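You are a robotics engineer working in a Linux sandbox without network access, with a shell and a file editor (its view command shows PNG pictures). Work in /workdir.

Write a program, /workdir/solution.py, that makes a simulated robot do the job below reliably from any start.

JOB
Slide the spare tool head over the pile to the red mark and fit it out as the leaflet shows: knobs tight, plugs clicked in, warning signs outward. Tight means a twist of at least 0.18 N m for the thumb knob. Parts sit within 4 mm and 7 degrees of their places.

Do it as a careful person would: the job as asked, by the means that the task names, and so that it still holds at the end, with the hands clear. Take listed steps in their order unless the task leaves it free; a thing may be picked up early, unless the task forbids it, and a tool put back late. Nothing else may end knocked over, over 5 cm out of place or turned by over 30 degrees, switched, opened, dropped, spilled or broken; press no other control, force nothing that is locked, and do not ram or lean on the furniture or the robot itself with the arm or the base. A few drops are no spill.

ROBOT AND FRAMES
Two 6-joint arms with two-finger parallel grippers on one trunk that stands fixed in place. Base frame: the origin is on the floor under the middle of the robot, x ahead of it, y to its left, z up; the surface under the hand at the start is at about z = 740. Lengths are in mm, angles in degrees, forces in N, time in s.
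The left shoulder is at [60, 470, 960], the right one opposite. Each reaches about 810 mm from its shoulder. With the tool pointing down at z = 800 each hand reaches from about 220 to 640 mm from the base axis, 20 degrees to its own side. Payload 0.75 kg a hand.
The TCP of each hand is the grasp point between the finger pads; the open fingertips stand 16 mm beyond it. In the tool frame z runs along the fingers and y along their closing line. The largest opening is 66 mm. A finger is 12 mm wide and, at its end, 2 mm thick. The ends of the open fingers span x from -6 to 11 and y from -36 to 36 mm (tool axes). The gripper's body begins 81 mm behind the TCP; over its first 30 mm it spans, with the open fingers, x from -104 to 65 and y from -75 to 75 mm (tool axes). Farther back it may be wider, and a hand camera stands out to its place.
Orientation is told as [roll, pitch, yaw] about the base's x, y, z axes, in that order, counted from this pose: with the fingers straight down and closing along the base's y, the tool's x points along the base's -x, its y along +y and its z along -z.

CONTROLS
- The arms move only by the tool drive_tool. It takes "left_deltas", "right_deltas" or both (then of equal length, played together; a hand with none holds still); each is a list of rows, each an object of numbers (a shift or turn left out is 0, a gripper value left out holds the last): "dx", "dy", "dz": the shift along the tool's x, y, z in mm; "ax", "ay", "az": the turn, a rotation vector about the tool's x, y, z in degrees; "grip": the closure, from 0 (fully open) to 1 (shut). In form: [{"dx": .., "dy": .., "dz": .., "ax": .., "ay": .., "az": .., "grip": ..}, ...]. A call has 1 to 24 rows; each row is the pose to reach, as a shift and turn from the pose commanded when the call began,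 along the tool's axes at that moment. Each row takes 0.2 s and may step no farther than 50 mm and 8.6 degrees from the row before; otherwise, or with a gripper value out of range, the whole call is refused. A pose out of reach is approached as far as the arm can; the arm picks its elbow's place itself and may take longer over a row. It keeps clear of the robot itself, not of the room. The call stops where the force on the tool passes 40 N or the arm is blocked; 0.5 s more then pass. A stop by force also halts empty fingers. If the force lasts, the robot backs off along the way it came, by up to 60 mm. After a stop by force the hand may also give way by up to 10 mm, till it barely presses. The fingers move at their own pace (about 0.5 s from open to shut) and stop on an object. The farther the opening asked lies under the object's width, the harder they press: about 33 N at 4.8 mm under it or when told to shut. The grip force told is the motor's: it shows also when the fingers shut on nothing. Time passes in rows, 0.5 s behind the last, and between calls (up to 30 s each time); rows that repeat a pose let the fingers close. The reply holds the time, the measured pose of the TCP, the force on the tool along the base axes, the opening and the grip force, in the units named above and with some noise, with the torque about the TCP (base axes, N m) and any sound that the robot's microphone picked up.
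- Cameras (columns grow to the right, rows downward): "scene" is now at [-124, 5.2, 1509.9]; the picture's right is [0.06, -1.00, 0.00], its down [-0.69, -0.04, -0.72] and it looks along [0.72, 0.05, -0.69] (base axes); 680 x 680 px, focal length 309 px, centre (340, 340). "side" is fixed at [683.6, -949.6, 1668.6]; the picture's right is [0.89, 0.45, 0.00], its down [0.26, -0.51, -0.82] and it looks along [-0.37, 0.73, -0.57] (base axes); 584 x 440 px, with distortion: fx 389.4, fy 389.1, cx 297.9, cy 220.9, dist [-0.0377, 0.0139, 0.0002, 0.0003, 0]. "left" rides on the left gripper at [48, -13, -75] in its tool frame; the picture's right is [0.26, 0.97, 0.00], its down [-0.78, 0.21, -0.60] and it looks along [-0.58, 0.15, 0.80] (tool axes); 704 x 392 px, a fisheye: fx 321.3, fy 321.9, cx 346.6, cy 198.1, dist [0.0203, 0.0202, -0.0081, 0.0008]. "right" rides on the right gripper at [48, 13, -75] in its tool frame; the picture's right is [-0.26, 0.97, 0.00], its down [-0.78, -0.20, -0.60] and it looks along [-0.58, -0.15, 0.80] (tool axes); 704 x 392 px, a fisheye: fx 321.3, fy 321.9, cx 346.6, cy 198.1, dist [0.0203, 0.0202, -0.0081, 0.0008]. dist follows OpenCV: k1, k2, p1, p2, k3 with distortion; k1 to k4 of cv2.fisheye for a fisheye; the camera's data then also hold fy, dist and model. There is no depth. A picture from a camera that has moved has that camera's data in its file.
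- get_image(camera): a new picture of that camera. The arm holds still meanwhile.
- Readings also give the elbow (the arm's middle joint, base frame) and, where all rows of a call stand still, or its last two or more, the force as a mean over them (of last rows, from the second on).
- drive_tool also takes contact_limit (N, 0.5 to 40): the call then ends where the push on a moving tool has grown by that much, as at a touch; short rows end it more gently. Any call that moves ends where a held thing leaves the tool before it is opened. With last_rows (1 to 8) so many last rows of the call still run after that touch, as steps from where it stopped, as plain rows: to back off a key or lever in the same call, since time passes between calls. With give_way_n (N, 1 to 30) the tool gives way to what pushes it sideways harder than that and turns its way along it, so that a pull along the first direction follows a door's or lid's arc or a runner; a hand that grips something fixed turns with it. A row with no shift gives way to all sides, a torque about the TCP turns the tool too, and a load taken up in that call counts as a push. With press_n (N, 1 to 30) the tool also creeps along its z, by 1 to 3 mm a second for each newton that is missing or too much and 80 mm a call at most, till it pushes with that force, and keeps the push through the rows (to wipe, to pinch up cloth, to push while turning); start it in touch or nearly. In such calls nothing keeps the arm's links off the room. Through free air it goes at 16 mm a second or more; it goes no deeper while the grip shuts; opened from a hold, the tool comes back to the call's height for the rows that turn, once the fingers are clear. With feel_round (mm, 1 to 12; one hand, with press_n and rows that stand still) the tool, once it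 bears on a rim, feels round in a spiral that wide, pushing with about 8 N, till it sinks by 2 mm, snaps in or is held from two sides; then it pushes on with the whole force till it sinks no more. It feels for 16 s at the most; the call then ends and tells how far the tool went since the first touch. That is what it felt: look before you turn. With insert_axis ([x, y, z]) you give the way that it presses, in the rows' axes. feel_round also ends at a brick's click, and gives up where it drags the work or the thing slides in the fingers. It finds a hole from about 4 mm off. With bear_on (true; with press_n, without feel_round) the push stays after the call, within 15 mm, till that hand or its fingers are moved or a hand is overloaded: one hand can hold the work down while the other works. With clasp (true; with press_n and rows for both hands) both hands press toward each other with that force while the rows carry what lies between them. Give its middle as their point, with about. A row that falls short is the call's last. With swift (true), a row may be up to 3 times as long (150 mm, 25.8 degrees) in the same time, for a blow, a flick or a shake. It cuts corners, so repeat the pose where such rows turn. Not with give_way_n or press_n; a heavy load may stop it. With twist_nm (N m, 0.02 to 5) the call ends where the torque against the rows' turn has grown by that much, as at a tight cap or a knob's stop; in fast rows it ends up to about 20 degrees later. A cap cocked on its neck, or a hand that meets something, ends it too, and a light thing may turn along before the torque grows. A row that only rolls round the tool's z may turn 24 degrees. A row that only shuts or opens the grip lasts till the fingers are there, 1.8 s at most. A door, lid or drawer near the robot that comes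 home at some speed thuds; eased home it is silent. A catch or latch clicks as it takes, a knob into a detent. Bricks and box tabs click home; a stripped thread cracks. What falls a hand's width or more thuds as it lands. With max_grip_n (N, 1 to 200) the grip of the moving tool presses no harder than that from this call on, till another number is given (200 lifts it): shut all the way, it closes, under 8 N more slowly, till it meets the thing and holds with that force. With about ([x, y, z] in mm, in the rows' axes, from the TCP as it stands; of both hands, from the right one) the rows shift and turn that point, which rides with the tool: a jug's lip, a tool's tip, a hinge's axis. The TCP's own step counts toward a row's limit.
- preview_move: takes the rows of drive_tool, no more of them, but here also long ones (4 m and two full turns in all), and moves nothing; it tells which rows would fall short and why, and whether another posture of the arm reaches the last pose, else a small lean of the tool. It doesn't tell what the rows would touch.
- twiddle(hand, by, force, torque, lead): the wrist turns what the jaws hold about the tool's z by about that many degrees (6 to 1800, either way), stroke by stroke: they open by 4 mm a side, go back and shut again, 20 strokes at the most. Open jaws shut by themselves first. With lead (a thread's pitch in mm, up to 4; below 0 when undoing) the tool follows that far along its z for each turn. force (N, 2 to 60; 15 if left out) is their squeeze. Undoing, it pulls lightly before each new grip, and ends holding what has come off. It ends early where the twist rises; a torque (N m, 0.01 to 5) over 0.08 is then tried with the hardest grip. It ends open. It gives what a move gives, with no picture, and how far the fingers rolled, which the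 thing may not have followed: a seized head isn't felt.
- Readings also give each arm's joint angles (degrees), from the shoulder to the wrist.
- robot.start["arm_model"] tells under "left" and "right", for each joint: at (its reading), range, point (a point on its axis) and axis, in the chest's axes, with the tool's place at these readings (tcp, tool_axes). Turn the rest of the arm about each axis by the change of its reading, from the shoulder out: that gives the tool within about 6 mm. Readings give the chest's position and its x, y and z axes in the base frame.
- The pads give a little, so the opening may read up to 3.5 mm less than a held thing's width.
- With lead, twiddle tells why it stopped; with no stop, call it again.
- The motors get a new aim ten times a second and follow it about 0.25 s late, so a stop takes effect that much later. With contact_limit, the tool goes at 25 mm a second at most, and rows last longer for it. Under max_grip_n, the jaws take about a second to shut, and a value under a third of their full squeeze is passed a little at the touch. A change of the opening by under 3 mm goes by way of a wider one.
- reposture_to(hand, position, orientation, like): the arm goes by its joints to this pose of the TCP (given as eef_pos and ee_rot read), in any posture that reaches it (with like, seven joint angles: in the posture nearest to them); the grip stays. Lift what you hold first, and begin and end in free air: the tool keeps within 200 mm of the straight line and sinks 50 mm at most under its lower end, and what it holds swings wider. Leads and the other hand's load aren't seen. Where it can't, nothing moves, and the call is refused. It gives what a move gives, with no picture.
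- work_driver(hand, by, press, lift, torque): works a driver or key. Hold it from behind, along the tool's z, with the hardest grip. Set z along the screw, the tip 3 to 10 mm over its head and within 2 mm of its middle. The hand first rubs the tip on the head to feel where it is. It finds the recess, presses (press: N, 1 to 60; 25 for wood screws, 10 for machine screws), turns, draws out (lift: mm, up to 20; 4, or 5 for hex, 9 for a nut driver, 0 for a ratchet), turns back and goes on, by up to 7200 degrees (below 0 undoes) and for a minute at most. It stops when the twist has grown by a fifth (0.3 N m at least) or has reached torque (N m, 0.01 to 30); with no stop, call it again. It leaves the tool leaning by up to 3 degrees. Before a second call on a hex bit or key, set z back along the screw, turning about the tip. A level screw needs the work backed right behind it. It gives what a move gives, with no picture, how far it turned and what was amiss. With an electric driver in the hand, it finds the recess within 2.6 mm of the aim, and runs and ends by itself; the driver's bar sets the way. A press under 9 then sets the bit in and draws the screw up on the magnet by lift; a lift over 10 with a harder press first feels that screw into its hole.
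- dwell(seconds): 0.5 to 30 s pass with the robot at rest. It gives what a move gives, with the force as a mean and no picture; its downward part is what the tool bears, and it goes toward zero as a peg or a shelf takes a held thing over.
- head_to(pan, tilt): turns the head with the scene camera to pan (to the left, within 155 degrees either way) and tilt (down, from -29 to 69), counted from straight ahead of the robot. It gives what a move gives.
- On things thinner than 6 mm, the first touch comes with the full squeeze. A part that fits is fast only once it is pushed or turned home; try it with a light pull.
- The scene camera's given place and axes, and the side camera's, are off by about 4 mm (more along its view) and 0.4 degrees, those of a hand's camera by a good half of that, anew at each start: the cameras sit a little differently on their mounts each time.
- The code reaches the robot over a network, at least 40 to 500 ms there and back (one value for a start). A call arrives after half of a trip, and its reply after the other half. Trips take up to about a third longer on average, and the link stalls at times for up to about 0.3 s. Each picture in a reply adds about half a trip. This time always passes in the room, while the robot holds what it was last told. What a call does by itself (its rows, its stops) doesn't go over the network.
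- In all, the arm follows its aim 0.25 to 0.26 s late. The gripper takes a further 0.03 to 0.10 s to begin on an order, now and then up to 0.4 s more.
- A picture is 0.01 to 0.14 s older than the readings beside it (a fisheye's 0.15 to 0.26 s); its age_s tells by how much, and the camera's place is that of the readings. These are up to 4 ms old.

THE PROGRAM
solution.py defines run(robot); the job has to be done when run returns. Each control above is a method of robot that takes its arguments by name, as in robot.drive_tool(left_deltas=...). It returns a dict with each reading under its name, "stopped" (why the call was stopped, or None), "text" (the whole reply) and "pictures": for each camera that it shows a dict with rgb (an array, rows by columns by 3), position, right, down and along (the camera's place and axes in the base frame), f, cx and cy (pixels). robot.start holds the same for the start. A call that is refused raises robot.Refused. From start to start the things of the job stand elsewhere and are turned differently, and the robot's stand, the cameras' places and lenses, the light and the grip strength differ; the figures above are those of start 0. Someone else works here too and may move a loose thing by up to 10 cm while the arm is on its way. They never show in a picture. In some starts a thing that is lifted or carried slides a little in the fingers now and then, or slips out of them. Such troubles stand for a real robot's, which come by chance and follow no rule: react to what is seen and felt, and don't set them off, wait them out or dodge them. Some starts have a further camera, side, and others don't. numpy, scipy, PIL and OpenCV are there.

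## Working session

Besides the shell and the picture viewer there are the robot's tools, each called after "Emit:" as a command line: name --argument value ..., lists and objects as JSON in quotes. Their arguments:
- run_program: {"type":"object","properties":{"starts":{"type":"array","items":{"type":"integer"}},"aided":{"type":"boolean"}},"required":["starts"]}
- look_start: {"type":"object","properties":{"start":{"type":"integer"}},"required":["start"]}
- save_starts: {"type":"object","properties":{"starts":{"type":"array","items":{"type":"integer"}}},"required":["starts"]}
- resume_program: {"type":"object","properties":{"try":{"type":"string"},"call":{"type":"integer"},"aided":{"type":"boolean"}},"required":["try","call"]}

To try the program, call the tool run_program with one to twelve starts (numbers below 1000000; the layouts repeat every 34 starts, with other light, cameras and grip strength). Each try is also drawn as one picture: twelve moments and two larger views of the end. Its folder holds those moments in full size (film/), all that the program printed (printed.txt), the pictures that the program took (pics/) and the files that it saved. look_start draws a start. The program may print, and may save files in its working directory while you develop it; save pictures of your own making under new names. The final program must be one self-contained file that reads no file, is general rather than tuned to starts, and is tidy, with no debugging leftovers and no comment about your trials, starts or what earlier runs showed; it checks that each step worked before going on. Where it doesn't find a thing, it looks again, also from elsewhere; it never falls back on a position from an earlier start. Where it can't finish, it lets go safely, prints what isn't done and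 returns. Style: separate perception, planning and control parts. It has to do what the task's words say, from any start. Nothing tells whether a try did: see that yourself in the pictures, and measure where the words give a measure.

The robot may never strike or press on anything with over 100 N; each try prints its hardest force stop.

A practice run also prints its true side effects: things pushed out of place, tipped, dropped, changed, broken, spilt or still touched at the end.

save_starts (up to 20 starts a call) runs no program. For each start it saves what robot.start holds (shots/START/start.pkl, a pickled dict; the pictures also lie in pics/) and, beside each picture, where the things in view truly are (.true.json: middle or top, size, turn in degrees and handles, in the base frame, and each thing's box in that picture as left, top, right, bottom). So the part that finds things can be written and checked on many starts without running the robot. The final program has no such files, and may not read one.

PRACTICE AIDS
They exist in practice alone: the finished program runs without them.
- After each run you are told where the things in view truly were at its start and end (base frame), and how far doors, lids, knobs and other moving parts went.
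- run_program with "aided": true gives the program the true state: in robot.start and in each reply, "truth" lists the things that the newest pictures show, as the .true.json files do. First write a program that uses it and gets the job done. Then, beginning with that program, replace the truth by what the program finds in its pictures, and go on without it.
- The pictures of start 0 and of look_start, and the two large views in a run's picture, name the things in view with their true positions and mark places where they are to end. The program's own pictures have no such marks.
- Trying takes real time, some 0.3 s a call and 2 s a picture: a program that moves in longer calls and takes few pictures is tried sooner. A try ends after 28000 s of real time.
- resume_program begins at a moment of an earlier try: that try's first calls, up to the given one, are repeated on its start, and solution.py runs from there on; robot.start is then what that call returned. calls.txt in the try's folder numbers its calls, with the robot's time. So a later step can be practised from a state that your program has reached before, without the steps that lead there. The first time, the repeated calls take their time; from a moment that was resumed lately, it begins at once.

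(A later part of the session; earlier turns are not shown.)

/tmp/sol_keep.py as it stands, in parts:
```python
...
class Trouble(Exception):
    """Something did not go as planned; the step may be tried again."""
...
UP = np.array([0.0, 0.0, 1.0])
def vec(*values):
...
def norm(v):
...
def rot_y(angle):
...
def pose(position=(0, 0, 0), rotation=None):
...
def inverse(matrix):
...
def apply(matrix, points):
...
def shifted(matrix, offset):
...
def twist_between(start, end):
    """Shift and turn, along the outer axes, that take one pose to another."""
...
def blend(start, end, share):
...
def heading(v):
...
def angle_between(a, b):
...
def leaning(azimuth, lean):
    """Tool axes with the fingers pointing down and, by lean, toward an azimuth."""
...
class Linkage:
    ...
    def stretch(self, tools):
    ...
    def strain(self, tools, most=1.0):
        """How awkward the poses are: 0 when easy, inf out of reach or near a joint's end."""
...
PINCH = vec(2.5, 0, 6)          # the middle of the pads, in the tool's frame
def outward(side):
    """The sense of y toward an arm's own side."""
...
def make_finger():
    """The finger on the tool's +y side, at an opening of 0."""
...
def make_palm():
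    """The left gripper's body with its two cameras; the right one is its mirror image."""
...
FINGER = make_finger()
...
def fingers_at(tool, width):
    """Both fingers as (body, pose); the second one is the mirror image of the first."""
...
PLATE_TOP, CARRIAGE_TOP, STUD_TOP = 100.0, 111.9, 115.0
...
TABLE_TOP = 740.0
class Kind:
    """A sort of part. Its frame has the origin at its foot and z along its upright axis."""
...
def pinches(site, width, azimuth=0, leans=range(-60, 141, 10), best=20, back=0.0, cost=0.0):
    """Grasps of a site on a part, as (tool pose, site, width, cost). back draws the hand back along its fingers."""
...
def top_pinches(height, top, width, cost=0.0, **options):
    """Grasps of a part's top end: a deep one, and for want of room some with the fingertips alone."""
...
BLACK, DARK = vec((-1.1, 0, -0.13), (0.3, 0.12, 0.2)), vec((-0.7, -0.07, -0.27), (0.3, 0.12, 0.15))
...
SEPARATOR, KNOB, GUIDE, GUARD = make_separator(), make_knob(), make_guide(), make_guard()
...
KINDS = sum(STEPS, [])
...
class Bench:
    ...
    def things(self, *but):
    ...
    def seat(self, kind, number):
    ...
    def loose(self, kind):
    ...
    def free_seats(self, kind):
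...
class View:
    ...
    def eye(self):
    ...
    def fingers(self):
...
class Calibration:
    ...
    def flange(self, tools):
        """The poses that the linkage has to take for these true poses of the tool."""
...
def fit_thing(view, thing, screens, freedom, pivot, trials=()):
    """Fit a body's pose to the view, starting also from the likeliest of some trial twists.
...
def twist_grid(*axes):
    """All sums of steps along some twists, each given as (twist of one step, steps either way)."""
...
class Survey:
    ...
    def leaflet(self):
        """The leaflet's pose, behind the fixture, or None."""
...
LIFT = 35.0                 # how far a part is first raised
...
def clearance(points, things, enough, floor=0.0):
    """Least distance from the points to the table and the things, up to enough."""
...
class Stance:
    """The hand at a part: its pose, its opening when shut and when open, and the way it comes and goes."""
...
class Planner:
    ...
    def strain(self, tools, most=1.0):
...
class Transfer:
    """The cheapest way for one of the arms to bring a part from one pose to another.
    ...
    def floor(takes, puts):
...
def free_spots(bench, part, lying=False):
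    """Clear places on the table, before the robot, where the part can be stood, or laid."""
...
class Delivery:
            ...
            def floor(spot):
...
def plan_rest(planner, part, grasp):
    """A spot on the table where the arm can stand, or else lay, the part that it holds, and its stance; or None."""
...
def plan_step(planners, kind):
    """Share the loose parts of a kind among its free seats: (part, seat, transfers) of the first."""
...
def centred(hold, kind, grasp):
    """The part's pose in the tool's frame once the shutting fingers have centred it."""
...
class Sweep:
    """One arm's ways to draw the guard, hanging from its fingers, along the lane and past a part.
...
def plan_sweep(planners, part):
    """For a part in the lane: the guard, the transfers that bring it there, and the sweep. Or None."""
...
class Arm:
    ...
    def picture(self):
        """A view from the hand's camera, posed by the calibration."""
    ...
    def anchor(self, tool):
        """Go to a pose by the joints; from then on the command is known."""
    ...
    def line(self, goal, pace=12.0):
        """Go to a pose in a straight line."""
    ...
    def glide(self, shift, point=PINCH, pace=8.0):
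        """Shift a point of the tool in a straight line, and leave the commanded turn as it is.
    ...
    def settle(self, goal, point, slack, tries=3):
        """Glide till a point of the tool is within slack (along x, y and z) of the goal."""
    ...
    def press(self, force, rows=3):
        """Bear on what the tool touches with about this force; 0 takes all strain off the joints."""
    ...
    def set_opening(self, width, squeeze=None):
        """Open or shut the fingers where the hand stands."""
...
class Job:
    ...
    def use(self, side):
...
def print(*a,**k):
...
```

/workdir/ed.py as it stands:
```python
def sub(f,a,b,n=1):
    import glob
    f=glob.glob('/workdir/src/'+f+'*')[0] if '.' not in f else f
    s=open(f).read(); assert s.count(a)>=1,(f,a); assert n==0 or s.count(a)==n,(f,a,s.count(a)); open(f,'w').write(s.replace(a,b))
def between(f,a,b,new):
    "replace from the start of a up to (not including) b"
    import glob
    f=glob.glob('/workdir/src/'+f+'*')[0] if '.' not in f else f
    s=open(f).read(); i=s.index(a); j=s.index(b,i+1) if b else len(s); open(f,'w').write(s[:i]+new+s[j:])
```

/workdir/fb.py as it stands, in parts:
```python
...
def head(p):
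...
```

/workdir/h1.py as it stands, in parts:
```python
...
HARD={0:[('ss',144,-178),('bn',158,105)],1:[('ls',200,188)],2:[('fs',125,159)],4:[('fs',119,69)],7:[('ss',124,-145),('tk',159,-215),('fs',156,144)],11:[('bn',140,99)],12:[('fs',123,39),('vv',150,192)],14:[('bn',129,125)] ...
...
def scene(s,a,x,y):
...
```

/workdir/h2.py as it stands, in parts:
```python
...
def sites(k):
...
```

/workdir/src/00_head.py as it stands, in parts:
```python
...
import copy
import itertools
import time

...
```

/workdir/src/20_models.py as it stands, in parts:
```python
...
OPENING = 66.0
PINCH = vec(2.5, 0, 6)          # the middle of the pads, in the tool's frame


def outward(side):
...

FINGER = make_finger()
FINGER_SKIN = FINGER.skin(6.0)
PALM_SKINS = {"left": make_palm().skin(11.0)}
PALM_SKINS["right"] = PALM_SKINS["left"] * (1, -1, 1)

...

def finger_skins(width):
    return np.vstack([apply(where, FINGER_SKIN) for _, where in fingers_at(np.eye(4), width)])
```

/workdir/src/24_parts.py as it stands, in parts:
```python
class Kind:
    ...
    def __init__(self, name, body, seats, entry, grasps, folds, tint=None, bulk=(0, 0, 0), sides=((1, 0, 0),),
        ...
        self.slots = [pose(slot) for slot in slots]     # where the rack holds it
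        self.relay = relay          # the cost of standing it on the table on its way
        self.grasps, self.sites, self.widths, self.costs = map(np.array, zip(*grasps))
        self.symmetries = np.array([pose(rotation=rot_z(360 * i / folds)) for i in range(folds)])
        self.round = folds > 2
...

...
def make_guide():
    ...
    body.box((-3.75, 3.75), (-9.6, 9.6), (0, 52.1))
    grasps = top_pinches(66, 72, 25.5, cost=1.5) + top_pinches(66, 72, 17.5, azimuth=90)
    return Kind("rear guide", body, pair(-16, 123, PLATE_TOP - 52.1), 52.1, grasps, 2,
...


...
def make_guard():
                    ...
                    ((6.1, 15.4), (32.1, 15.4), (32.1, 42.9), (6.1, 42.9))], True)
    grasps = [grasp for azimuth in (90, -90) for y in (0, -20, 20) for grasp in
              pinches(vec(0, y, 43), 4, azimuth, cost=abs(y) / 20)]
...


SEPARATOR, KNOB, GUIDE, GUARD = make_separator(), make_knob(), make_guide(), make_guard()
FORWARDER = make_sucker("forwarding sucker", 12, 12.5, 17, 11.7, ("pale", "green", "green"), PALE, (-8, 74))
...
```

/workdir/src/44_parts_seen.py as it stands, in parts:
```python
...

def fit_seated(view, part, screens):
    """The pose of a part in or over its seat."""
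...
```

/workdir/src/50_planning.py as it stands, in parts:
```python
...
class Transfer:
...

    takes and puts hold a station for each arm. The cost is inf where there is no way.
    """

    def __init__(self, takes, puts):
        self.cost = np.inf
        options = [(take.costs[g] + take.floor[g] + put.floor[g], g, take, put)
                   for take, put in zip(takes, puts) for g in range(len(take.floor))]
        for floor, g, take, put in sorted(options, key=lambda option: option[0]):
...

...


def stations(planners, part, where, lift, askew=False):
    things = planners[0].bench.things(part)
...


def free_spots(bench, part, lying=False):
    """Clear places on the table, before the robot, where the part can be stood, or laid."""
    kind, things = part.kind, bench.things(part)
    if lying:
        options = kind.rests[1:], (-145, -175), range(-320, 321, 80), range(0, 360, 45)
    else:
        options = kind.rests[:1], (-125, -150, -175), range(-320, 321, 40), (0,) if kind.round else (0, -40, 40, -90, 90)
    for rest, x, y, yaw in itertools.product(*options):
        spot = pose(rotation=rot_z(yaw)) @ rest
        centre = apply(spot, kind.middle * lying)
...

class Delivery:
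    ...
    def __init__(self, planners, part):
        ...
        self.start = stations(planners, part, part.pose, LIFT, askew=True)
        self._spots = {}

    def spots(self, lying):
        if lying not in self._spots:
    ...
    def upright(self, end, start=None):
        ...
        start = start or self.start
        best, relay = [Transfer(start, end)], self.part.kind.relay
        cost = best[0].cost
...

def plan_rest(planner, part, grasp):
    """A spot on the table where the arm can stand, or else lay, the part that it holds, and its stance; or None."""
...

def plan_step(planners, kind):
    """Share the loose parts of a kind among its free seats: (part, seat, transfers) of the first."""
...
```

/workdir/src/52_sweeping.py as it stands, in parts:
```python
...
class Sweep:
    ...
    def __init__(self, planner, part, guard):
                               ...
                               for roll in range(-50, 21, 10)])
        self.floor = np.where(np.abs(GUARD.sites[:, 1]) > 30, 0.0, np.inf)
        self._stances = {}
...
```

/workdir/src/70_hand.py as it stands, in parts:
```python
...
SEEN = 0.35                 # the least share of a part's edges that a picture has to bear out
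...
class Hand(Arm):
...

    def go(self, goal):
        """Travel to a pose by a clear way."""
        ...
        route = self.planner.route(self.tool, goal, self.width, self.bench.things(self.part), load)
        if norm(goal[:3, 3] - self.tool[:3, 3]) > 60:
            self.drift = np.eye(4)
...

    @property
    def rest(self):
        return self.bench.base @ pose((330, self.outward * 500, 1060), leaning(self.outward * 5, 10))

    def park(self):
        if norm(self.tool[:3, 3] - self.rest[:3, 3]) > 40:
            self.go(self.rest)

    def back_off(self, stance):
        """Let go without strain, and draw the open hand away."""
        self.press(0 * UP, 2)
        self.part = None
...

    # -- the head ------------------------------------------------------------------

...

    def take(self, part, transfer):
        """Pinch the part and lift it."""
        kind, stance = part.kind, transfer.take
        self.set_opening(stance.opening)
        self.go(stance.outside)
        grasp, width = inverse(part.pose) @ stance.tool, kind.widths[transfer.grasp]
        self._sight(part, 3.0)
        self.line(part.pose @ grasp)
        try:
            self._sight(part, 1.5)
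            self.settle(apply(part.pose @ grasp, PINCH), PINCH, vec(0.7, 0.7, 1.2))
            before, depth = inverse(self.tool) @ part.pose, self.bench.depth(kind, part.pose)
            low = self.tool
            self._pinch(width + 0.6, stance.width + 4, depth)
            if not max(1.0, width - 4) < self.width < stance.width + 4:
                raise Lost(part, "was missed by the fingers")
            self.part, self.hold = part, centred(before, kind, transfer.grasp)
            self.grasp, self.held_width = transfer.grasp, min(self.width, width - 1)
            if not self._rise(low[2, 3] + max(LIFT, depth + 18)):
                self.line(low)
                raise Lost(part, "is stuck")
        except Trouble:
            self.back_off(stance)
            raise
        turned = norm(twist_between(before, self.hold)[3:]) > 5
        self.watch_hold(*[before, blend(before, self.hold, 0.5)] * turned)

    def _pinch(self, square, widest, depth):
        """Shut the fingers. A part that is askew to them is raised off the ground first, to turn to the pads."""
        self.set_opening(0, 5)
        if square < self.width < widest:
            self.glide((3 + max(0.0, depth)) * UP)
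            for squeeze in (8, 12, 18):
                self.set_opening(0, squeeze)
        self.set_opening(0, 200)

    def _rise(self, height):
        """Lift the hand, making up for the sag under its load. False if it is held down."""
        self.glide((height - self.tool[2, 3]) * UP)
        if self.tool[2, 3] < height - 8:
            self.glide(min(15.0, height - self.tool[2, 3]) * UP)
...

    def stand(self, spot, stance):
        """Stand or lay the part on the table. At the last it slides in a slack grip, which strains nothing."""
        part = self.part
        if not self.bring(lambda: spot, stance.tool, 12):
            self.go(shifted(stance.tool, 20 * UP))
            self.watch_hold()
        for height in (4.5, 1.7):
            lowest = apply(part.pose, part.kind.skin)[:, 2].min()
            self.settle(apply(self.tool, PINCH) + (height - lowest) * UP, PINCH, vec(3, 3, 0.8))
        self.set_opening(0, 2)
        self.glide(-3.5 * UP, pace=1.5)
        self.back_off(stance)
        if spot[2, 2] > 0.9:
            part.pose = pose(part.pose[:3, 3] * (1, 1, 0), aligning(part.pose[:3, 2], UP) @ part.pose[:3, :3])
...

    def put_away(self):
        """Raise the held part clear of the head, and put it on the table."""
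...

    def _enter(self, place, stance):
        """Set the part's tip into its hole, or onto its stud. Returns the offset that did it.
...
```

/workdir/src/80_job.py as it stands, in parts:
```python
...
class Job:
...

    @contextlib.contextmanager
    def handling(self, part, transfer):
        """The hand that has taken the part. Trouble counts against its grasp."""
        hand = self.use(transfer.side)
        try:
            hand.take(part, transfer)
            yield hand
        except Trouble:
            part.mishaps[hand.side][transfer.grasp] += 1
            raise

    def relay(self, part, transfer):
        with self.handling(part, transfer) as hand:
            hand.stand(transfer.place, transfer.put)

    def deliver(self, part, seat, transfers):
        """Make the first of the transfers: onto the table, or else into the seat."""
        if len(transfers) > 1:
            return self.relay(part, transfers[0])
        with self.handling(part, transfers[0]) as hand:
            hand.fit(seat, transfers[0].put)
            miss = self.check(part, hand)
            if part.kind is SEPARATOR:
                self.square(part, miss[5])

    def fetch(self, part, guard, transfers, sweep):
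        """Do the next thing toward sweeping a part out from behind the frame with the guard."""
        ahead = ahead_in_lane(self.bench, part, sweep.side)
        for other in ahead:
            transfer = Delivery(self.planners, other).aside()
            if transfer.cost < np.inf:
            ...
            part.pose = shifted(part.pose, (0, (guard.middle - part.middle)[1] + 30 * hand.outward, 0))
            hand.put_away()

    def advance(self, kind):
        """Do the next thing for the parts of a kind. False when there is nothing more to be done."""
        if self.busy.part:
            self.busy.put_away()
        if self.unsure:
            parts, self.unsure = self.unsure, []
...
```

```bash
cd /workdir && sed -n 93,252p src/10_geometry.py; cat lg.py; grep -h "^== \(sg\|sweep\)" runs/03[5-9]_start{0,7}/log.txt | head -30
```

```text
class Body:
    """A rigid thing: convex solids that hide and block, and the edges it shows."""

    def __init__(self, step):
        self.step = step            # spacing of the edge samples
        self.hulls = []             # (plane normals, plane offsets)
        self.drums = []             # upright cylinders: x, y, radius, z0, z1
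        self.flanks = []            # cone flanks: x, y, r0, z0, r1, z1
        self.hull_corners = []
        self.points, self.tangents = np.zeros((0, 3)), np.zeros((0, 3))
        self.faces = np.zeros((0, 2, 3))    # the normals beside an edge that shows only in outline
        self.corners = np.zeros((0, 3))

    def _add_edge(self, points, tangents, faces=0.0):
        self.points = np.vstack([self.points, points])
        self.tangents = np.vstack([self.tangents, tangents])
        self.faces = np.vstack([self.faces, faces + np.zeros((len(points), 2, 3))])

    def _include(self, corners):
        self.corners = np.vstack([self.corners, corners])
        self.half = np.ptp(self.corners, axis=0) / 2
        self.middle, self.radius = self.corners.min(0) + self.half, norm(self.half)

    def lines(self, corners, closed=False):
        corners = np.array(corners, float)
        ends = np.roll(corners, -1, 0) if closed else corners[1:]
        for a, b in zip(corners, ends):
            count = max(1, round(norm(b - a) / self.step))
            share = (np.arange(count)[:, None] + 0.5) / count
            self._add_edge(a + share * (b - a), np.tile(unit(b - a), (count, 1)))
        return self

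    def rectangle(self, xs, ys, z):
        return self.lines([(xs[i], ys[j], z) for i, j in ((0, 0), (1, 0), (1, 1), (0, 1))], True)

    def circle(self, x, y, z, radius, slopes=np.zeros((2, 2))):
        """A level circle. With the (outward, upward) normals beside it, it shows only in outline."""
        count = max(14, round(2 * np.pi * radius / min(self.step, 3.0)))
        a = np.arange(count) * 2 * np.pi / count
        out = np.c_[np.cos(a), np.sin(a), 0 * a]
        self._add_edge((x, y, z) + radius * out, np.cross(UP, out),
                       out[:, None] * slopes[:, :1] + UP * slopes[:, 1:])
        return self

    def hull(self, corners):
        planes = np.unique(ConvexHull(corners).equations.round(6), axis=0)
        self.hulls.append((planes[:, :3], -planes[:, 3]))
        self.hull_corners.append(corners)
        self._include(corners)
        return self

    def box(self, xs, ys, zs, edges=True):
        self.hull(np.array(list(itertools.product(xs, ys, zs)), float))
        if edges:
            self.rectangle(xs, ys, zs[0]).rectangle(xs, ys, zs[1])
            for x, y in itertools.product(xs, ys):
                self.lines([(x, y, zs[0]), (x, y, zs[1])])
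        return self

    def lathe(self, profile, x=0.0, y=0.0):
        """A turned solid, from points (radius, z, colour from there on) that run upward."""
        points = vec((0, profile[0][1]), *[point[:2] for point in profile], (0, profile[-1][1]))
        slopes = unit(np.diff(points, axis=0)[:, ::-1] * (1, -1))
        for i, (radius, z, colour) in enumerate(profile):
            same = colour == profile[max(i - 1, 0)][2]
            self.circle(x, y, z, radius, slopes[i:i + 2] * same)
            self._include([(x + u * radius, y + v * radius, z) for u in (1, -1) for v in (1, -1)])
        for (r0, z0, _), (r1, z1, _) in zip(profile, profile[1:]):
            if z1 > z0 + 0.7:
                self.flanks.append((x, y, r0, z0, r1, z1))
                slices = 1 + int(min(abs(r1 - r0) / 1.6, (z1 - z0) / 1.4))
                zs, rs = np.linspace(z0, z1, slices + 1), np.linspace(r0, r1, slices + 1)
                self.drums += [(x, y, min(rs[i:i + 2]), *zs[i:i + 2]) for i in range(slices)]
        return self

    def strip(self, section, half):
        """The edges of a section of (x, z) points, drawn out by half to either side."""
        for side in (half, -half):
            self.lines([(x, side, z) for x, z in section], True)
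        for x, z in section:
            self.lines([(x, -half, z), (x, half, z)])
        return self

    def outline(self, eye):
        """Edge samples and their tangents, with the flanks' outlines as seen from eye."""
        shown = np.einsum("pfi,pi->pf", self.faces, eye - self.points).prod(1) <= 0
        points, tangents = [self.points[shown]], [self.tangents[shown]]
        for x, y, r0, z0, r1, z1 in self.flanks:
            count = round((z1 - z0) / self.step)
            away = vec(eye[0] - x, eye[1] - y)
            cosine = (r0 + (r1 - r0) * (eye[2] - z0) / (z1 - z0)) / (norm(away) + 1e-9)
            if count == 0 or abs(cosine) > 0.95:
                continue
            share = (np.arange(count)[:, None] + 0.5) / count
            for sign in (1, -1):
                a = np.arctan2(away[1], away[0]) + sign * np.arccos(cosine)
                low, high = (vec(x + r * np.cos(a), y + r * np.sin(a), z)
                             for r, z in ((r0, z0), (r1, z1)))
                points.append(low + share * (high - low))
                tangents.append(np.tile(unit(high - low), (count, 1)))
        return np.vstack(points), np.vstack(tangents)

    def entries(self, eye, rays, grow=0.0):
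        """For each solid, the multiple of each ray at which it enters (inf: it misses)."""
        found = []
        with np.errstate(divide="ignore", invalid="ignore"):
            for normals, offsets in self.hulls:
                rate = rays @ normals.T + 1e-12
                reach = (offsets + grow - normals @ eye) / rate
                near = np.where(rate < 0, reach, 0).max(1).clip(0)
                far = np.where(rate > 0, reach, np.inf).min(1)
                found.append(np.where(near < far, near, np.inf)[None])
            if self.drums:
                x, y, radius, z0, z1 = np.array(self.drums).T[:, :, None]
                dx, dy = eye[0] - x, eye[1] - y
                a = rays[:, 0] ** 2 + rays[:, 1] ** 2 + 1e-12
                b = dx * rays[:, 0] + dy * rays[:, 1]
                root = np.sqrt(b * b - a * (dx * dx + dy * dy - (radius + grow) ** 2))
                low, high = (z0 - grow - eye[2]) / rays[:, 2], (z1 + grow - eye[2]) / rays[:, 2]
                near = np.maximum((-b - root) / a, np.minimum(low, high)).clip(0)
                far = np.minimum((-b + root) / a, np.maximum(low, high))
                found.append(np.where(near < far, near, np.inf))
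        return np.vstack(found)

    def hides(self, eye, points, grow):
        return self.entries(eye, points - eye, grow).min(0) < 1.0

    def skin(self, spacing):
        """Points spread over the outer surface, with the solids' edges among them."""
        found = []
        for corners in self.hull_corners:
            for a, b, c in corners[ConvexHull(corners).simplices]:
                count = int(2 * max(norm(b - a), norm(c - a), norm(c - b)) / spacing) + 1
                i, j = np.triu_indices(count + 1)
                found.append(a + np.outer(i, b - a) / count + np.outer(count - j, c - a) / count)
        for x, y, radius, z0, z1 in self.drums:
            a, z = np.meshgrid(np.linspace(0, 2 * np.pi, 24), np.linspace(z0, z1, 12))
            found.append(np.c_[x + radius * np.cos(a.ravel()), y + radius * np.sin(a.ravel()), z.ravel()])
        points = np.vstack(found)
        points = points[self.distance(points) > -0.01]
        points = points[np.argsort(-np.linalg.norm(points - points.mean(0), axis=1))]
        return points[np.unique(np.floor(points / spacing), axis=0, return_index=True)[1]]

    def distance(self, points):
        """Distance from each point to the nearest solid (negative inside)."""
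        least = np.full(len(points), np.inf)
        for normals, offsets in self.hulls:
            over = points @ normals.T - offsets
            if len(offsets) == 6:
                gap = np.linalg.norm(over.clip(0), axis=1) + over.max(1).clip(None, 0)
            else:
                gap = over.max(1)
            least = np.minimum(least, gap)
        for x, y, radius, z0, z1 in self.drums:
            out = np.hypot(points[:, 0] - x, points[:, 1] - y) - radius
            off = np.maximum(z0 - points[:, 2], points[:, 2] - z1)
            gap = np.hypot(out.clip(0), off.clip(0)) + np.maximum(out, off).clip(None, 0)
            least = np.minimum(least, gap)
        return least

"summary of runs: python lg.py RUN"
import sys,glob,re
for d in sorted(glob.glob(f'runs/{sys.argv[1]}*')):
    out=[]; cur=None
    for l in open(d+'/log.txt'):
        if l.startswith('== searched'): out.append('S('+l.split()[2]+l[l.index('missing')+7:].strip().replace('[]','')+')')
        elif l.startswith('== slide'): out.append('slide')
        elif l.startswith('== tighten'): w=l.split(); cur=[f'T{w[2][0]}{w[3]}',0,'']; out.append(cur)
        elif l.startswith('=='): w=l.split(); cur=[w[1]+w[2]+w[3][0]+'+'*(int(w[4])-1),0,'']; out.append(cur)
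        elif l.startswith('>>>'): out.append('<'+l[4:].strip().replace('Trying again: ','')+'>')
        elif 'tip to' in l and cur and cur[0][0]!='T':
            m=re.findall(r'-?\d+\.\d',l); 
            if prev.startswith('   settle'): cur[1]+=1
        elif 'twist' in l and cur: cur[2]=':'+l.split()[1]
        elif l.startswith('   !') and 'snap' not in l: out.append('!'+l[l.index('['):][:70].strip())
        elif l.startswith('real') or 'Error' in l: out.append(l.strip())
        prev=l
    print(d[5:],' '.join(o if isinstance(o,str) else o[0]+(f'x{o[1]}' if o[1]>1 else '')+o[2] for o in out))
== sg F right 1 g 132 35/-90 45/-4 cost 12.9 t 132.7
== sweep 0 right 1 t 179.2
== sg 0 left 1 g 71 22/-94 20/-90 cost 2.2 t 325.9
== sg F right 1 g 132 35/-90 45/-1 cost 12.7 t 203.0
== sweep 0 right 1 t 232.7
== sg 0 right 1 g 10 40/90 40/90 cost 2.6 t 434.5
== sg 0 right 2 g 70 10/3 10/-50 cost 1.3 t 454.0
== sg 0 right 1 g 10 40/-2 40/90 cost 2.8 t 479.1
== sg 0 right 2 g 69 0/-3 0/-50 cost 1.3 t 501.8
== sg 0 right 2 g 71 20/-3 20/-50 cost 1.4 t 522.2
== sg 0 right 1 g 9 30/-3 30/90 cost 2.9 t 542.5
== sg 0 right 1 g 30 30/-3 30/90 cost 3.2 t 563.1
== sg 0 right 1 g 31 40/-3 40/90 cost 3.6 t 583.6
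== sg 0 right 1 g 132 35/178 35/-90 cost 4.4 t 606.7
== sg 0 right 2 g 72 30/-3 30/-50 cost 2.1 t 641.7
== sg 0 right 1 g 51 31/-177 30/90 cost 8.2 t 662.7
== sg 0 right 2 g 91 10/-3 10/-50 cost 2.3 t 688.5
== sg 0 right 2 g 90 0/-3 0/-50 cost 2.3 t 709.1
== sg 0 right 2 g 92 20/-3 20/-50 cost 2.3 t 729.6
== sg 0 right 2 g 112 10/-3 10/-50 cost 2.4 t 750.2
== sg 0 right 1 g 29 20/-3 20/90 cost 4.4 t 771.0
== sg 0 right 2 g 111 0/-3 0/-50 cost 2.4 t 789.4
== sg 0 right 2 g 113 20/-3 20/-50 cost 2.4 t 809.7
== sg 0 right 2 g 6 0/177 0/130 cost 2.5 t 830.5
== sg 0 right 2 g 7 10/177 10/130 cost 2.6 t 854.6
== sg 0 right 2 g 68 10/-3 10/-50 cost 2.6 t 878.8
== sg 0 right 1 g 52 40/-2 40/90 cost 4.5 t 903.3
== sg 0 right 1 g 11 50/-2 50/90 cost 4.6 t 942.9
== sg 0 right 1 g 10 40/-3 40/90 cost 4.7 t 969.8
== sg 0 right 1 g 65 40/178 40/-90 cost 4.8 t 992.3
```

```bash
cd /workdir && cp -r src src_042
cat > ed6.py <<'EOF'
from ed import *
# --- models
sub('20','''FINGER = make_finger()
FINGER_SKIN = FINGER.skin(6.0)
PALM_SKINS = {"left": make_palm().skin(11.0)}
''','''FINGER, PALM = make_finger(), make_palm()
FINGER_SKIN = FINGER.skin(6.0)
PALM_SKINS = {"left": PALM.skin(11.0)}
''')
sub('20','''def finger_skins(width):''','''def hand_at(side, tool, width):
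    return fingers_at(tool, width) + [(PALM, tool @ pose(rotation=np.diag([1, outward(side), 1])))]


def finger_skins(width):''')
sub('20','''PINCH = vec(2.5, 0, 6)          # the middle of the pads, in the tool's frame
''','''PINCH = vec(2.5, 0, 6)          # the middle of the pads, in the tool's frame
FINGERTIP = 15.6                # the z of the fingers' ends
''')
# --- parts
sub('24','''        self.relay = relay          # the cost of standing it on the table on its way
''','''        self.relay = relay          # the cost of standing it on the table on its way
        self.topples = relay == np.inf      # it is passed from hand to hand instead, or laid flat
''')
sub('24','top_pinches(66, 72, 25.5, cost=1.5)','top_pinches(66, 72, 25.5, cost=3.5)')
between('24','''    grasps = [grasp for azimuth in (90, -90) for y in (0, -20, 20)''','SEPARATOR, KNOB, GUIDE','''    grasps = [grasp for azimuth in (90, -90) for y in (0, -20, 20, -35, 35) for grasp in
              pinches(vec(0, y, 43), 4, azimuth, range(-60, 71, 10), cost=abs(y) / 20)]
    for end, z in itertools.product((1, -1), (25, 38)):     # by its ends, for sweeping
        grasps += pinches(vec(0, 42 * end, z), 4, 90 * end, leans=(-35, -45))
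    for face, azimuth, y, lean in itertools.product((90, -90), (90, -90), (0, -15, 15), (0, 12, 24)):
        site, axes = vec(0, y, 23.5), rot_y(face) @ leaning(azimuth, lean)      # by its edges, when it lies flat
        grasps.append((pose(site - axes @ (PINCH[0], 0, FINGERTIP - 1.2 + lean / 11), axes), site, 47,
                       1 + abs(y) / 20 + lean / 8))
    return Kind("sucker guard", body, [(-36, 0, PLATE_TOP)], 13.9, grasps, 1, DARK, (0, 0, 30),
                relay=np.inf, slots=[(75, -355, 0)])


''')
# --- planning
sub('50','''    takes and puts hold a station for each arm. The cost is inf where there is no way.
    """

    def __init__(self, takes, puts):
        self.cost = np.inf
''','''    takes and puts hold a station for each arm. The cost is inf where there is no way.
    """

    def __init__(self, takes, puts):
        self.cost = np.inf
        self.offer = None           # the transfer by which the other arm holds the part out, if it does
''')
sub('50','''def stations(planners, part, where, lift, askew=False):''','''class Hold:
    """A station that has but one grasp and stance."""

    def __init__(self, planner, kind, grasp, stance):
        self.planner, self.kind, self.costs = planner, kind, np.zeros(len(kind.grasps))
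        self.floor = np.where(np.arange(len(kind.grasps)) == grasp, stance.cost, np.inf)
        self.stance = lambda _: stance


class Meeting:
    """Plans transfers in which the part may pass from hand to hand, in the air between the arms."""

    PRICE, BACK = 8.0, 100.0        # the cost of passing it; how far the hands come and go along their fingers

    def __init__(self, planners, part):
        kind, bench = part.kind, planners[0].bench
        self.planners, self.kind, self.things = planners, kind, bench.things(part)
        middle = apply(bench.base, (410, 0, TABLE_TOP + 230))
        turns = Rotation.random(1500, random_state=0).as_matrix()
        self.places = np.array([pose(middle - rotation @ kind.middle, rotation) for rotation in turns])
        self.strains = [np.array([self._strains(planner, grasp) for grasp in kind.grasps]) for planner in planners]
        left, right = self.strains
        self.costs = self.PRICE + np.array([(strains + right).min(1) for strains in left])    # by left and right grasp
        for z, gap in ((5, 24), (-50, 80), (-110, 170)):
            points = kind.grasps[:, :3, 3] + z * kind.grasps[:, :3, 2]
            self.costs[np.linalg.norm(points[:, None] - points, axis=2) < gap] = np.inf
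        self._stances = {}

    def _strains(self, planner, grasp):
        """By place, the strain of an arm that comes to the grasp from its own side and not from below."""
        tools, strains = self.places @ grasp, np.full(len(self.places), np.inf)
        apt = (tools[:, 2, 2] < 0.1) & (tools[:, 1, 2] * outward(planner.side) < -0.2)
        strains[apt] = planner.strain(tools[apt]) + planner.strain(tools[apt] @ pose(-self.BACK * UP)) / 2
        return strains

    def stances(self, grasps):
        """The left and the right hand's stances where they meet with these grasps."""
        if grasps not in self._stances:
            place = self.places[(self.strains[0][grasps[0]] + self.strains[1][grasps[1]]).argmin()]
            left, right = both = [Stance(tool, self.kind.widths[grasp], 18, -self.BACK * tool[:3, 2], 0.0)
                                  for grasp in grasps for tool in [place @ self.kind.grasps[grasp]]]
            skin = apply(left.tool, np.vstack([finger_skins(left.opening), PALM_SKINS["left"]]))
            room = min(clearance(skin, hand_at("right", right.tool, right.opening), 25.0),
                       *[2 * min(planner.room(tool, stance.opening, self.things)) + 1
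                         for planner, stance in zip(self.planners, both) for tool in (stance.tool, stance.outside)])
            self.costs[grasps] += (25 - room) / 5 if room > 9 else np.inf
            self._stances[grasps] = both
        return self._stances[grasps]

    def _cheapest(self, takes, arm, costs, passes):
        """The cost and the (arm, grasp) of the holds that end with an arm; costs: what follows, by its grasp."""
        costs = costs + takes[arm].costs
        if not passes:
            costs = costs + takes[arm].floor
            return costs.min(), [(arm, costs.argmin())]
        pairs = (self.costs if arm else self.costs.T) + costs
        cost, holds = self._cheapest(takes, 1 - arm, pairs.min(1), passes - 1)
        return cost, holds + [(arm, pairs[holds[-1][1]].argmin())]

    def transfer(self, takes, puts):
        """The last of the transfers from one station to the other. Costs are refined till the cheapest holds stay."""
        holds, last = [], None
        while holds != last:
            last, (cost, holds) = holds, min(self._cheapest(takes, arm, puts[arm].floor, passes)
                                             for arm in (0, 1) for passes in range(3))
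            if cost == np.inf:
                return Transfer([], [])
            stances = [takes[holds[0][0]].stance(holds[0][1])]
            for giver, taker in zip(holds, holds[1:]):
                both = self.stances(tuple(grasp for _, grasp in sorted((giver, taker))))
                stances += [both[giver[0]], both[taker[0]]]
            stances.append(puts[holds[-1][0]].stance(holds[-1][1]))
        transfer = None
        for (arm, grasp), take, put in zip(holds, stances[::2], stances[1::2]):
            offer, transfer = transfer, Transfer(*[[Hold(self.planners[arm], self.kind, grasp, stance)]
                                                   for stance in (take, put)])
            transfer.offer, transfer.cost = offer, cost
        return transfer


def transfers_of(planners, part):
    """The function that plans a part's transfers from station to station."""
    return Meeting(planners, part).transfer if part.kind.topples else Transfer


def stations(planners, part, where, lift, askew=False):''')
between('50','''    kind, things = part.kind, bench.things(part)
    if lying:''','''    for rest, x, y, yaw in itertools.product(*options):''','''    kind, things = part.kind, bench.things(part)
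    if lying:
        options = kind.rests[1:], (-145, -175), range(-320, 321, 80), range(0, 360, 45)
    else:
        yaws = () if kind.topples else (0,) if kind.round else (0, -40, 40, -90, 90)
        options = kind.rests[:1], (-125, -150, -175), range(-320, 321, 40), yaws
''')
sub('50','''        self._spots = {}

    def spots''','''        self.transfer, self._spots = transfers_of(planners, part), {}

    def spots''')
sub('50','best, relay = [Transfer(start, end)]','best, relay = [self.transfer(start, end)]')
between('50','def plan_rest(','def plan_step(','''def plan_rest(planners, side, part, grasp):
    """The transfer that stands, or else lays, a held part on the table; or None."""
    held = [Hold(planner, part.kind, grasp, Stance(cost=0.0 if planner.side == side else np.inf))
            for planner in planners]
    transfer_to = functools.partial(transfers_of(planners, part), held)
    for lying, most in ((False, 2.5), (False, 6), (True, 2.5), (True, 6)):
        spots = free_spots(planners[0].bench, part, lying)
        for spot in sorted(spots, key=lambda spot: norm(spot[:3, 3] - part.middle)):
            transfer = transfer_to(stations(planners, part, spot, LIFT))
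            if transfer.cost < np.inf and transfer.put.cost < most:
                return transfer
    return None


''')
sub('00','import itertools\n','import functools\nimport itertools\n')
# --- perception
sub('44','''def fit_seated(''','''def fit_offered(view, part, screens, doubt):
    """The pose of a part that the other hand holds out, within doubt mm of where it is believed."""
    trials = twist_grid(*[(step * doubt / 3, 4) for step in np.eye(6)[:3]])
    return fit_thing(view, part.thing, screens + view.fingers(), np.diag([doubt] * 3 + [2.0] * 3), part.middle, trials)


def fit_seated(''')
# --- hand
between('70','    def go(self, goal):','        if norm(goal[:3, 3] - self.tool[:3, 3]) > 60','''    @property
    def shape(self):
        return hand_at(self.side, self.tool, self.width)

    def go(self, goal, obstacles=()):
        """Travel to a pose by a clear way."""
        if self.adrift:
            self.anchor(self.tool)
        load = apply(self.hold, self.part.kind.skin) if self.part else None
        route = self.planner.route(self.tool, goal, self.width, [*self.bench.things(self.part), *obstacles], load)
''')
between('70','    def park(self):','    # -- the head','''    def park(self, obstacles=()):
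        if norm(self.tool[:3, 3] - self.rest[:3, 3]) > 40:
            self.go(self.rest, obstacles)

    def back_off(self, stance, fence=False):
        """Let go without strain, and draw the open hand away.

        fence: the fingers first open just a little, so that a part cannot topple as it comes to rest.
        """
        self.press(0 * UP, 2)
        self.part = None
        if fence:
            self.set_opening(min(self.width + 5.5, stance.opening))
        self.set_opening(stance.opening)
        self.line(shifted(self.tool, stance.way_out))

''')
between('70','    def take(self, part, transfer):','    def _pinch(','''    def take(self, part, transfer):
        """Pinch the part and lift it."""
        stance = transfer.take
        self.set_opening(stance.opening)
        self.go(stance.outside)
        grasp = inverse(part.pose) @ stance.tool
        self._sight(part, 3.0)
        self.line(part.pose @ grasp)
        try:
            self._sight(part, 1.5)
            self.settle(apply(part.pose @ grasp, PINCH), PINCH, vec(0.7, 0.7, 1.2))
            if self._lowest(stance.tool) < 1.0:     # a flat thing is pinched with the fingertips on the table
                self.glide(-(self._lowest(self.tool) + 1.0) * UP)
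            low, depth = self.tool, self.bench.depth(part.kind, part.pose)
            before = self._grip(part, transfer, 3 + max(0.0, depth))
            if not self._rise(low[2, 3] + max(LIFT, depth + 18)):
                self.line(low)
                raise Lost(part, "is stuck")
        except Trouble:
            self.back_off(stance)
            raise
        turned = norm(twist_between(before, self.hold)[3:]) > 5
        self.watch_hold(*[before, blend(before, self.hold, 0.5)] * turned)

    def take_over(self, giver, transfer):
        """Pinch the part that the other hand holds out. That one then lets go, and goes to its rest."""
        part, stance = giver.part, transfer.take
        grasp = part.kind.grasps[transfer.grasp]
        bite = FINGERTIP - apply(inverse(grasp), part.kind.sites[transfer.grasp])[2]
        grasp = grasp @ pose(max(0.0, 4.5 - bite) * UP)
        self.set_opening(stance.opening)
        self.go(stance.outside, giver.shape)
        try:
            for back, doubt in ((35, 5.0), (12, 2.0), (0, 1.5)):
                self.line(part.pose @ grasp @ pose(-back * UP))
                where, fit = fit_offered(self.picture(), part, giver.shape, doubt)
                if fit.support < SEEN:
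                    raise Trouble(f"the {self.side} hand does not make out the {part.kind.name} held out to it")
                part.pose = where
            self.settle(apply(part.pose @ grasp, PINCH), PINCH, vec(1, 1, 1))
            self._grip(part, transfer)
        except Trouble:
            self.back_off(stance)
            self.park(giver.shape)
            raise
        giver.back_off(transfer.offer.put)
        giver.park(self.shape)
        self.watch_hold()

    def _lowest(self, tool):
        return apply(tool, finger_skins(self.width))[:, 2].min()

    def _grip(self, part, transfer, rise=0.0):
        """Shut the fingers on a part, and return its pose in the tool's frame as it was before.

        A part that is askew to them is first raised by rise, to turn to the pads.
        """
        before = inverse(self.tool) @ part.pose
        width, widest = part.kind.widths[transfer.grasp], transfer.take.width + 4
        self.set_opening(0, 5)
        if rise and width + 0.6 < self.width < widest:
            self.glide(rise * UP)
            for squeeze in (8, 12, 18):
                self.set_opening(0, squeeze)
        self.set_opening(0, 200)
        if not max(1.0, width - 4) < self.width < widest:
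            raise Lost(part, "was missed by the fingers")
        self.part, self.hold = part, centred(before, part.kind, transfer.grasp)
        self.grasp, self.held_width = transfer.grasp, min(self.width, width - 1)
        return before

''')
between('70','    def _pinch(','    def _rise(','')
between('70','    def stand(self, spot, stance):','        if spot[2, 2] > 0.9','''    def stand(self, spot, stance):
        """Stand or lay the part on the table, as straight as its hold allows."""
        part = self.part
        if not self.bring(lambda: spot, stance.tool, 12):
            self.go(shifted(stance.tool, 20 * UP))
            self.watch_hold()
        for height in (4.5, 1.7):
            lowest = min(apply(part.pose, part.kind.skin)[:, 2].min(), self._lowest(self.tool) + 1.0)
            self.settle(apply(self.tool, PINCH) + (height - lowest) * UP, PINCH, vec(3, 3, 0.8))
        self.back_off(stance, fence=True)
''')
between('70','    def put_away(self):','    def _enter(','''    def hold_out(self, place):
        """Bring the part to a pose in the air, for the other hand."""
        self.go(place @ inverse(self.hold))
        self.watch_hold()

    def raise_clear(self):
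        """Raise the held part clear of the head."""
        self.line(shifted(self.tool, np.clip(PLATE_TOP + 25 - self.part.pose[2, 3], 15, 90) * UP))
        self.watch_hold()

''')
# --- job
between('80','    @contextlib.contextmanager','    def relay(','''    @contextlib.contextmanager
    def handling(self, part, transfer):
        """The hand that has taken the part, from where it was or from the other. Trouble counts against its grasp."""
        hand = self.hands[transfer.side]
        try:
            if transfer.offer:
                with self.handling(part, transfer.offer) as giver:
                    giver.hold_out(transfer.offer.place)
                    try:
                        hand.take_over(giver, transfer)
                    finally:
                        self.busy = giver if giver.part else hand
            elif not hand.part:
                self.use(hand.side).take(part, transfer)
            yield hand
        except Trouble:
            part.mishaps[hand.side][transfer.grasp] += 1
            raise

    def put_away(self):
        """Put on the table what the busy hand holds, if anything."""
        hand, part = self.busy, self.busy.part
        if part:
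            hand.raise_clear()
            transfer = plan_rest(self.planners, hand.side, part, hand.grasp)
            if transfer is None:
                raise Trouble(f"there is no room to put the {part.kind.name} down")
            self.relay(part, transfer)

''')
sub('80','''            hand.put_away()

    def advance''','''
    def advance''')
sub('80','''        if self.busy.part:
            self.busy.put_away()
        if self.unsure''','''        self.put_away()
        if self.unsure''')
sub('80','''            if self.busy.part:
                self.busy.put_away()
''','''            self.put_away()
''')
EOF
python ed6.py && cat > p4.py <<'EOF'
from h1 import *
def chain(t):
    return (chain(t.offer)+' => ' if t.offer else '')+f"{t.side[0]} g{t.grasp}{GUARD.sites[t.grasp][1:].round().astype(int).tolist()} "+(dd(t.take) if t.take.tool is not None else 'held')+'>'+dd(t.put)
def dd(s): return f"{angle_between(s.tool[:3,2],-UP):.0f}/{heading(s.tool[:2,2]):.0f}"
if __name__=='__main__':
  print(len(GUARD.grasps))
  for s in map(int,sys.argv[1:]):
    a,x,y=HARD[s][0]; B,P,org,p=scene(s,a,x,y); t0=time.time()
    g,ts,sw=plan_sweep(P,p); t=ts[0]
    print(s,org[:2],f'{time.time()-t0:.0f}s sweep',round(t.cost,1),chain(t)); t0=time.time()
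    g.pose=t.place; r=plan_rest(P,t.side,g,t.grasp); print(f'   {time.time()-t0:.0f}s rest',round(r.cost,1),chain(r),r.place[:3,3].round(),round(heading(r.place[:3,1]))); t0=time.time()
    g.pose=r.place; B.parts.remove(p)
    for k in KINDS[:-2]:
        for q in B.loose(k): n=B.free_seats(k)[0]; q.pose=B.seat(k,n); q.seat=n
    _,_,ts=plan_step(P,GUARD); print(f'   {time.time()-t0:.0f}s fit',round(ts[0].cost,1),len(ts),chain(ts[0]))
EOF
timeout 550 python p4.py 0 4 7 11 12
```

```text
184
0 [490. 120.] 21s sweep 13.0 r g146[-42, 38] 35/90>45/-4
   6s rest 21.3 r g146[-42, 38] held>30/63 => l g134[35, 43] 38/-47>33/-57 => r g178[-15, 24] 59/103>0/180 [-122. -360.    2.] -90
   1s fit 16.1 1 r g178[-15, 24] 0/180>59/103 => l g134[35, 43] 33/-57>20/-90
4 [540. -30.] 62s sweep 30.8 r g23[-20, 43] 30/90>40/34 => l g142[42, 38] 37/-86>45/-16
   5s rest 21.1 l g142[42, 38] held>37/-86 => r g50[-35, 43] 32/23>44/86 => l g172[15, 24] 47/-88>0/180 [-152.  270.    2.] -90
   1s fit 16.1 1 l g172[15, 24] 0/180>47/-88 => r g50[-35, 43] 44/86>20/90
7 [540.  20.] 20s sweep 12.3 r g146[-42, 38] 35/90>45/-1
   8s rest 21.3 r g146[-42, 38] held>30/63 => l g134[35, 43] 38/-47>33/-57 => r g178[-15, 24] 59/103>0/180 [-122. -260.    2.] -90
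   1s fit 17.1 1 r g175[0, 24] 0/180>59/103 => l g142[42, 38] 40/-34>35/-90
11 [590.  70.] 54s sweep 26.5 r g10[0, 43] 42/67>33/34 => l g140[42, 25] 47/-107>50/-4
   7s rest 25.8 l g140[42, 25] held>70/-109 => r g156[15, 24] 35/54>76/103 => l g171[-15, 24] 58/-90>24/-90 [-121.   90.    2.] -90
   1s fit 27.4 1 l g178[-15, 24] 12/-90>58/-111 => r g147[-42, 38] 34/92>45/90
12 [590.  70.] 55s sweep 32.7 r g23[-20, 43] 32/62>40/34 => l g142[42, 38] 37/-86>45/-9
   5s rest 26.3 l g142[42, 38] held>70/-109 => r g156[15, 24] 35/54>76/103 => l g171[-15, 24] 58/-90>24/-90 [-121.   90.    2.] -90
   1s fit 27.4 1 l g178[-15, 24] 12/-90>58/-111 => r g147[-42, 38] 34/92>45/90
```

```bash
cd /workdir && cat > ed7.py <<'EOF'
from ed import *
between('50','''    transfer_to = functools.partial''','def plan_step(','''    transfer = transfers_of(planners, part)
    for lying, most in ((False, 6), (True, np.inf)):
        best = Transfer([], [])
        spots = free_spots(planners[0].bench, part, lying)
        for spot in sorted(spots, key=lambda spot: norm(spot[:3, 3] - part.middle)):
            if best.cost > 2.5:
                best = min(best, transfer(held, stations(planners, part, spot, LIFT)), key=lambda option: option.cost)
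        if best.cost < most:
            return best
    return None


''')
sub('00','import functools\n','')
sub('52','np.abs(GUARD.sites[:, 1]) > 30','np.abs(GUARD.sites[:, 1]) > 40')
EOF
python ed7.py; cat > z3.py <<'EOF'
from p4 import *
g0=[grasp for z in (10,25,38) for grasp in pinches(vec(0,42,z),4,90,leans=(-25,-35,-45,-55,-65,-80))]
GUARD.grasps,GUARD.sites,GUARD.widths,GUARD.costs=map(np.array,zip(*g0))
for s in map(int,sys.argv[1:]):
    a,x,y=HARD[s][0]; B,P,org,p=scene(s,a,x,y); g=B.loose(GUARD)[0]
    sw=Sweep(P[0],p,g); print(s,a,p.pose[:3,3].round(),'leaflet',B.leaflet[1][:2,3].round(),round(heading(B.leaflet[1][:3,0])))
    for k in range(len(g0)): sw.stance(k)
    print(sw.floor.reshape(3,-1).round(1)); k=sw.floor.argmin()
    hold=inverse(GUARD.grasps[k]); A,T,c=sw.path(hold); pl=sw.planner
    for t,h in list(zip(T,A[::-1]))[::2]:
        e=apply(t@hold,[(0,-45*np.sign(inverse(hold)[1,3]),z) for z in (0,47)]); f=t[:3,1]*outward(sw.side)
        print('  ',e.round().ravel(),f'face {heading(f):.0f} tilt {np.degrees(np.arcsin(f[2])):.0f} lean {angle_between(t[:3,2],-UP):.0f} az {heading(t[:3,2]):.0f} tip',apply(t,(2.5,0,15)).round(),'room',np.round(pl.room(t,4,B.things(g,p),apply(hold,GUARD.skin)),1),'str',round(pl.linkage.stretch(pl.calibration.flange(h))))
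EOF
(python z3.py 4 11 > a.txt & python z3.py 12 > b.txt; wait; cat a.txt b.txt)
```

```text
4 fs [119.  69.   0.] leaflet [191. -54.] -3
[[32.4 21.7 23.  32.8 38.5 43.8]
 [18.9 17.7 19.  22.6 32.6 42.5]
 [17.1 17.1 19.5 22.7 27.7 40.8]]
   [153.  19.  25. 109.  36.  29.] face 69 tilt -9 lean 60 az -26 tip [137.  39. 109.] room [3.6 5.2] str 593
   [147.  53.  19. 103.  70.  27.] face 70 tilt -8 lean 55 az -26 tip [137.  70. 105.] room [ 4.1 11.3] str 586
   [146.  88.  11. 104. 105.  23.] face 71 tilt -8 lean 50 az -26 tip [144. 101.  98.] room [ 3.8 14.3] str 586
   [146. 122.   4. 104. 138.  20.] face 71 tilt -7 lean 45 az -26 tip [150. 132.  92.] room [3.8 9.8] str 590
   [147. 159.   3. 103. 167.  20.] face 81 tilt -7 lean 45 az -16 tip [149. 169.  91.] room [-2.9  9.2] str 575
   [141. 189.   3.  97. 198.  16.] face 81 tilt -8 lean 50 az -16 tip [137. 201.  91.] room [-0.3 18.7] str 533
11 bn [140.  99.   0.] leaflet [219. -41.] -3
[[14.3 10.9 10.7 12.7 15.  25. ]
 [12.6 10.9 11.5 12.9 16.5 23.7]
 [10.9 10.7 11.  13.7 17.6 24.5]]
   [163.  78.  17. 117.  82.  21.] face 86 tilt 0 lean 50 az -4 tip [140.  80. 101.] room [3.5 9.7] str 600
   [163. 104.   7. 117. 111.  16.] face 83 tilt -7 lean 45 az -14 tip [149. 116.  92.] room [ 3.5 18.3] str 597
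   [169. 142.   3. 123. 146.  12.] face 86 tilt 0 lean 45 az -4 tip [153. 143.  89.] room [ 3.5 13.7] str 597
   [163. 173.   4. 117. 172.  12.] face 93 tilt -7 lean 45 az -4 tip [147. 183.  89.] room [3.8 7.2] str 576
   [163. 205.   4. 117. 204.   8.] face 92 tilt -8 lean 50 az -4 tip [140. 215.  87.] room [ 3.4 10.6] str 544
12 fs [123.  39.   0.] leaflet [207. -58.] 4
[[36.3 29.1 22.7 30.2 36.2 42.5]
 [20.6 18.3 18.6 24.6 34.3 40.9]
 [17.2 16.8 18.7 22.7 29.4 39.7]]
   [151. -14.  29. 107.   4.  29.] face 67 tilt -8 lean 55 az -29 tip [128.   9. 110.] room [ 3.8 12.3] str 595
   [151.  21.  19. 107.  39.  24.] face 68 tilt -8 lean 50 az -29 tip [134.  40. 103.] room [ 3.1 17.8] str 599
   [151.  53.  19. 107.  71.  24.] face 68 tilt -8 lean 50 az -29 tip [134.  72. 103.] room [ 3.1 17.9] str 584
   [158.  93.   7. 112. 104.  16.] face 78 tilt -7 lean 45 az -19 tip [145. 107.  93.] room [ 3.5 17.9] str 595
   [152. 132.   4. 106. 135.  16.] face 89 tilt -6 lean 40 az -9 tip [144. 142.  90.] room [ 3.5 20. ] str 601
   [152. 164.   4. 106. 167.  16.] face 89 tilt -6 lean 40 az -9 tip [144. 174.  90.] room [ 3.9 17.1] str 589
   [146. 195.   3. 100. 198.  12.] face 88 tilt -7 lean 45 az -9 tip [131. 206.  89.] room [-7.7 13.6] str 550
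```

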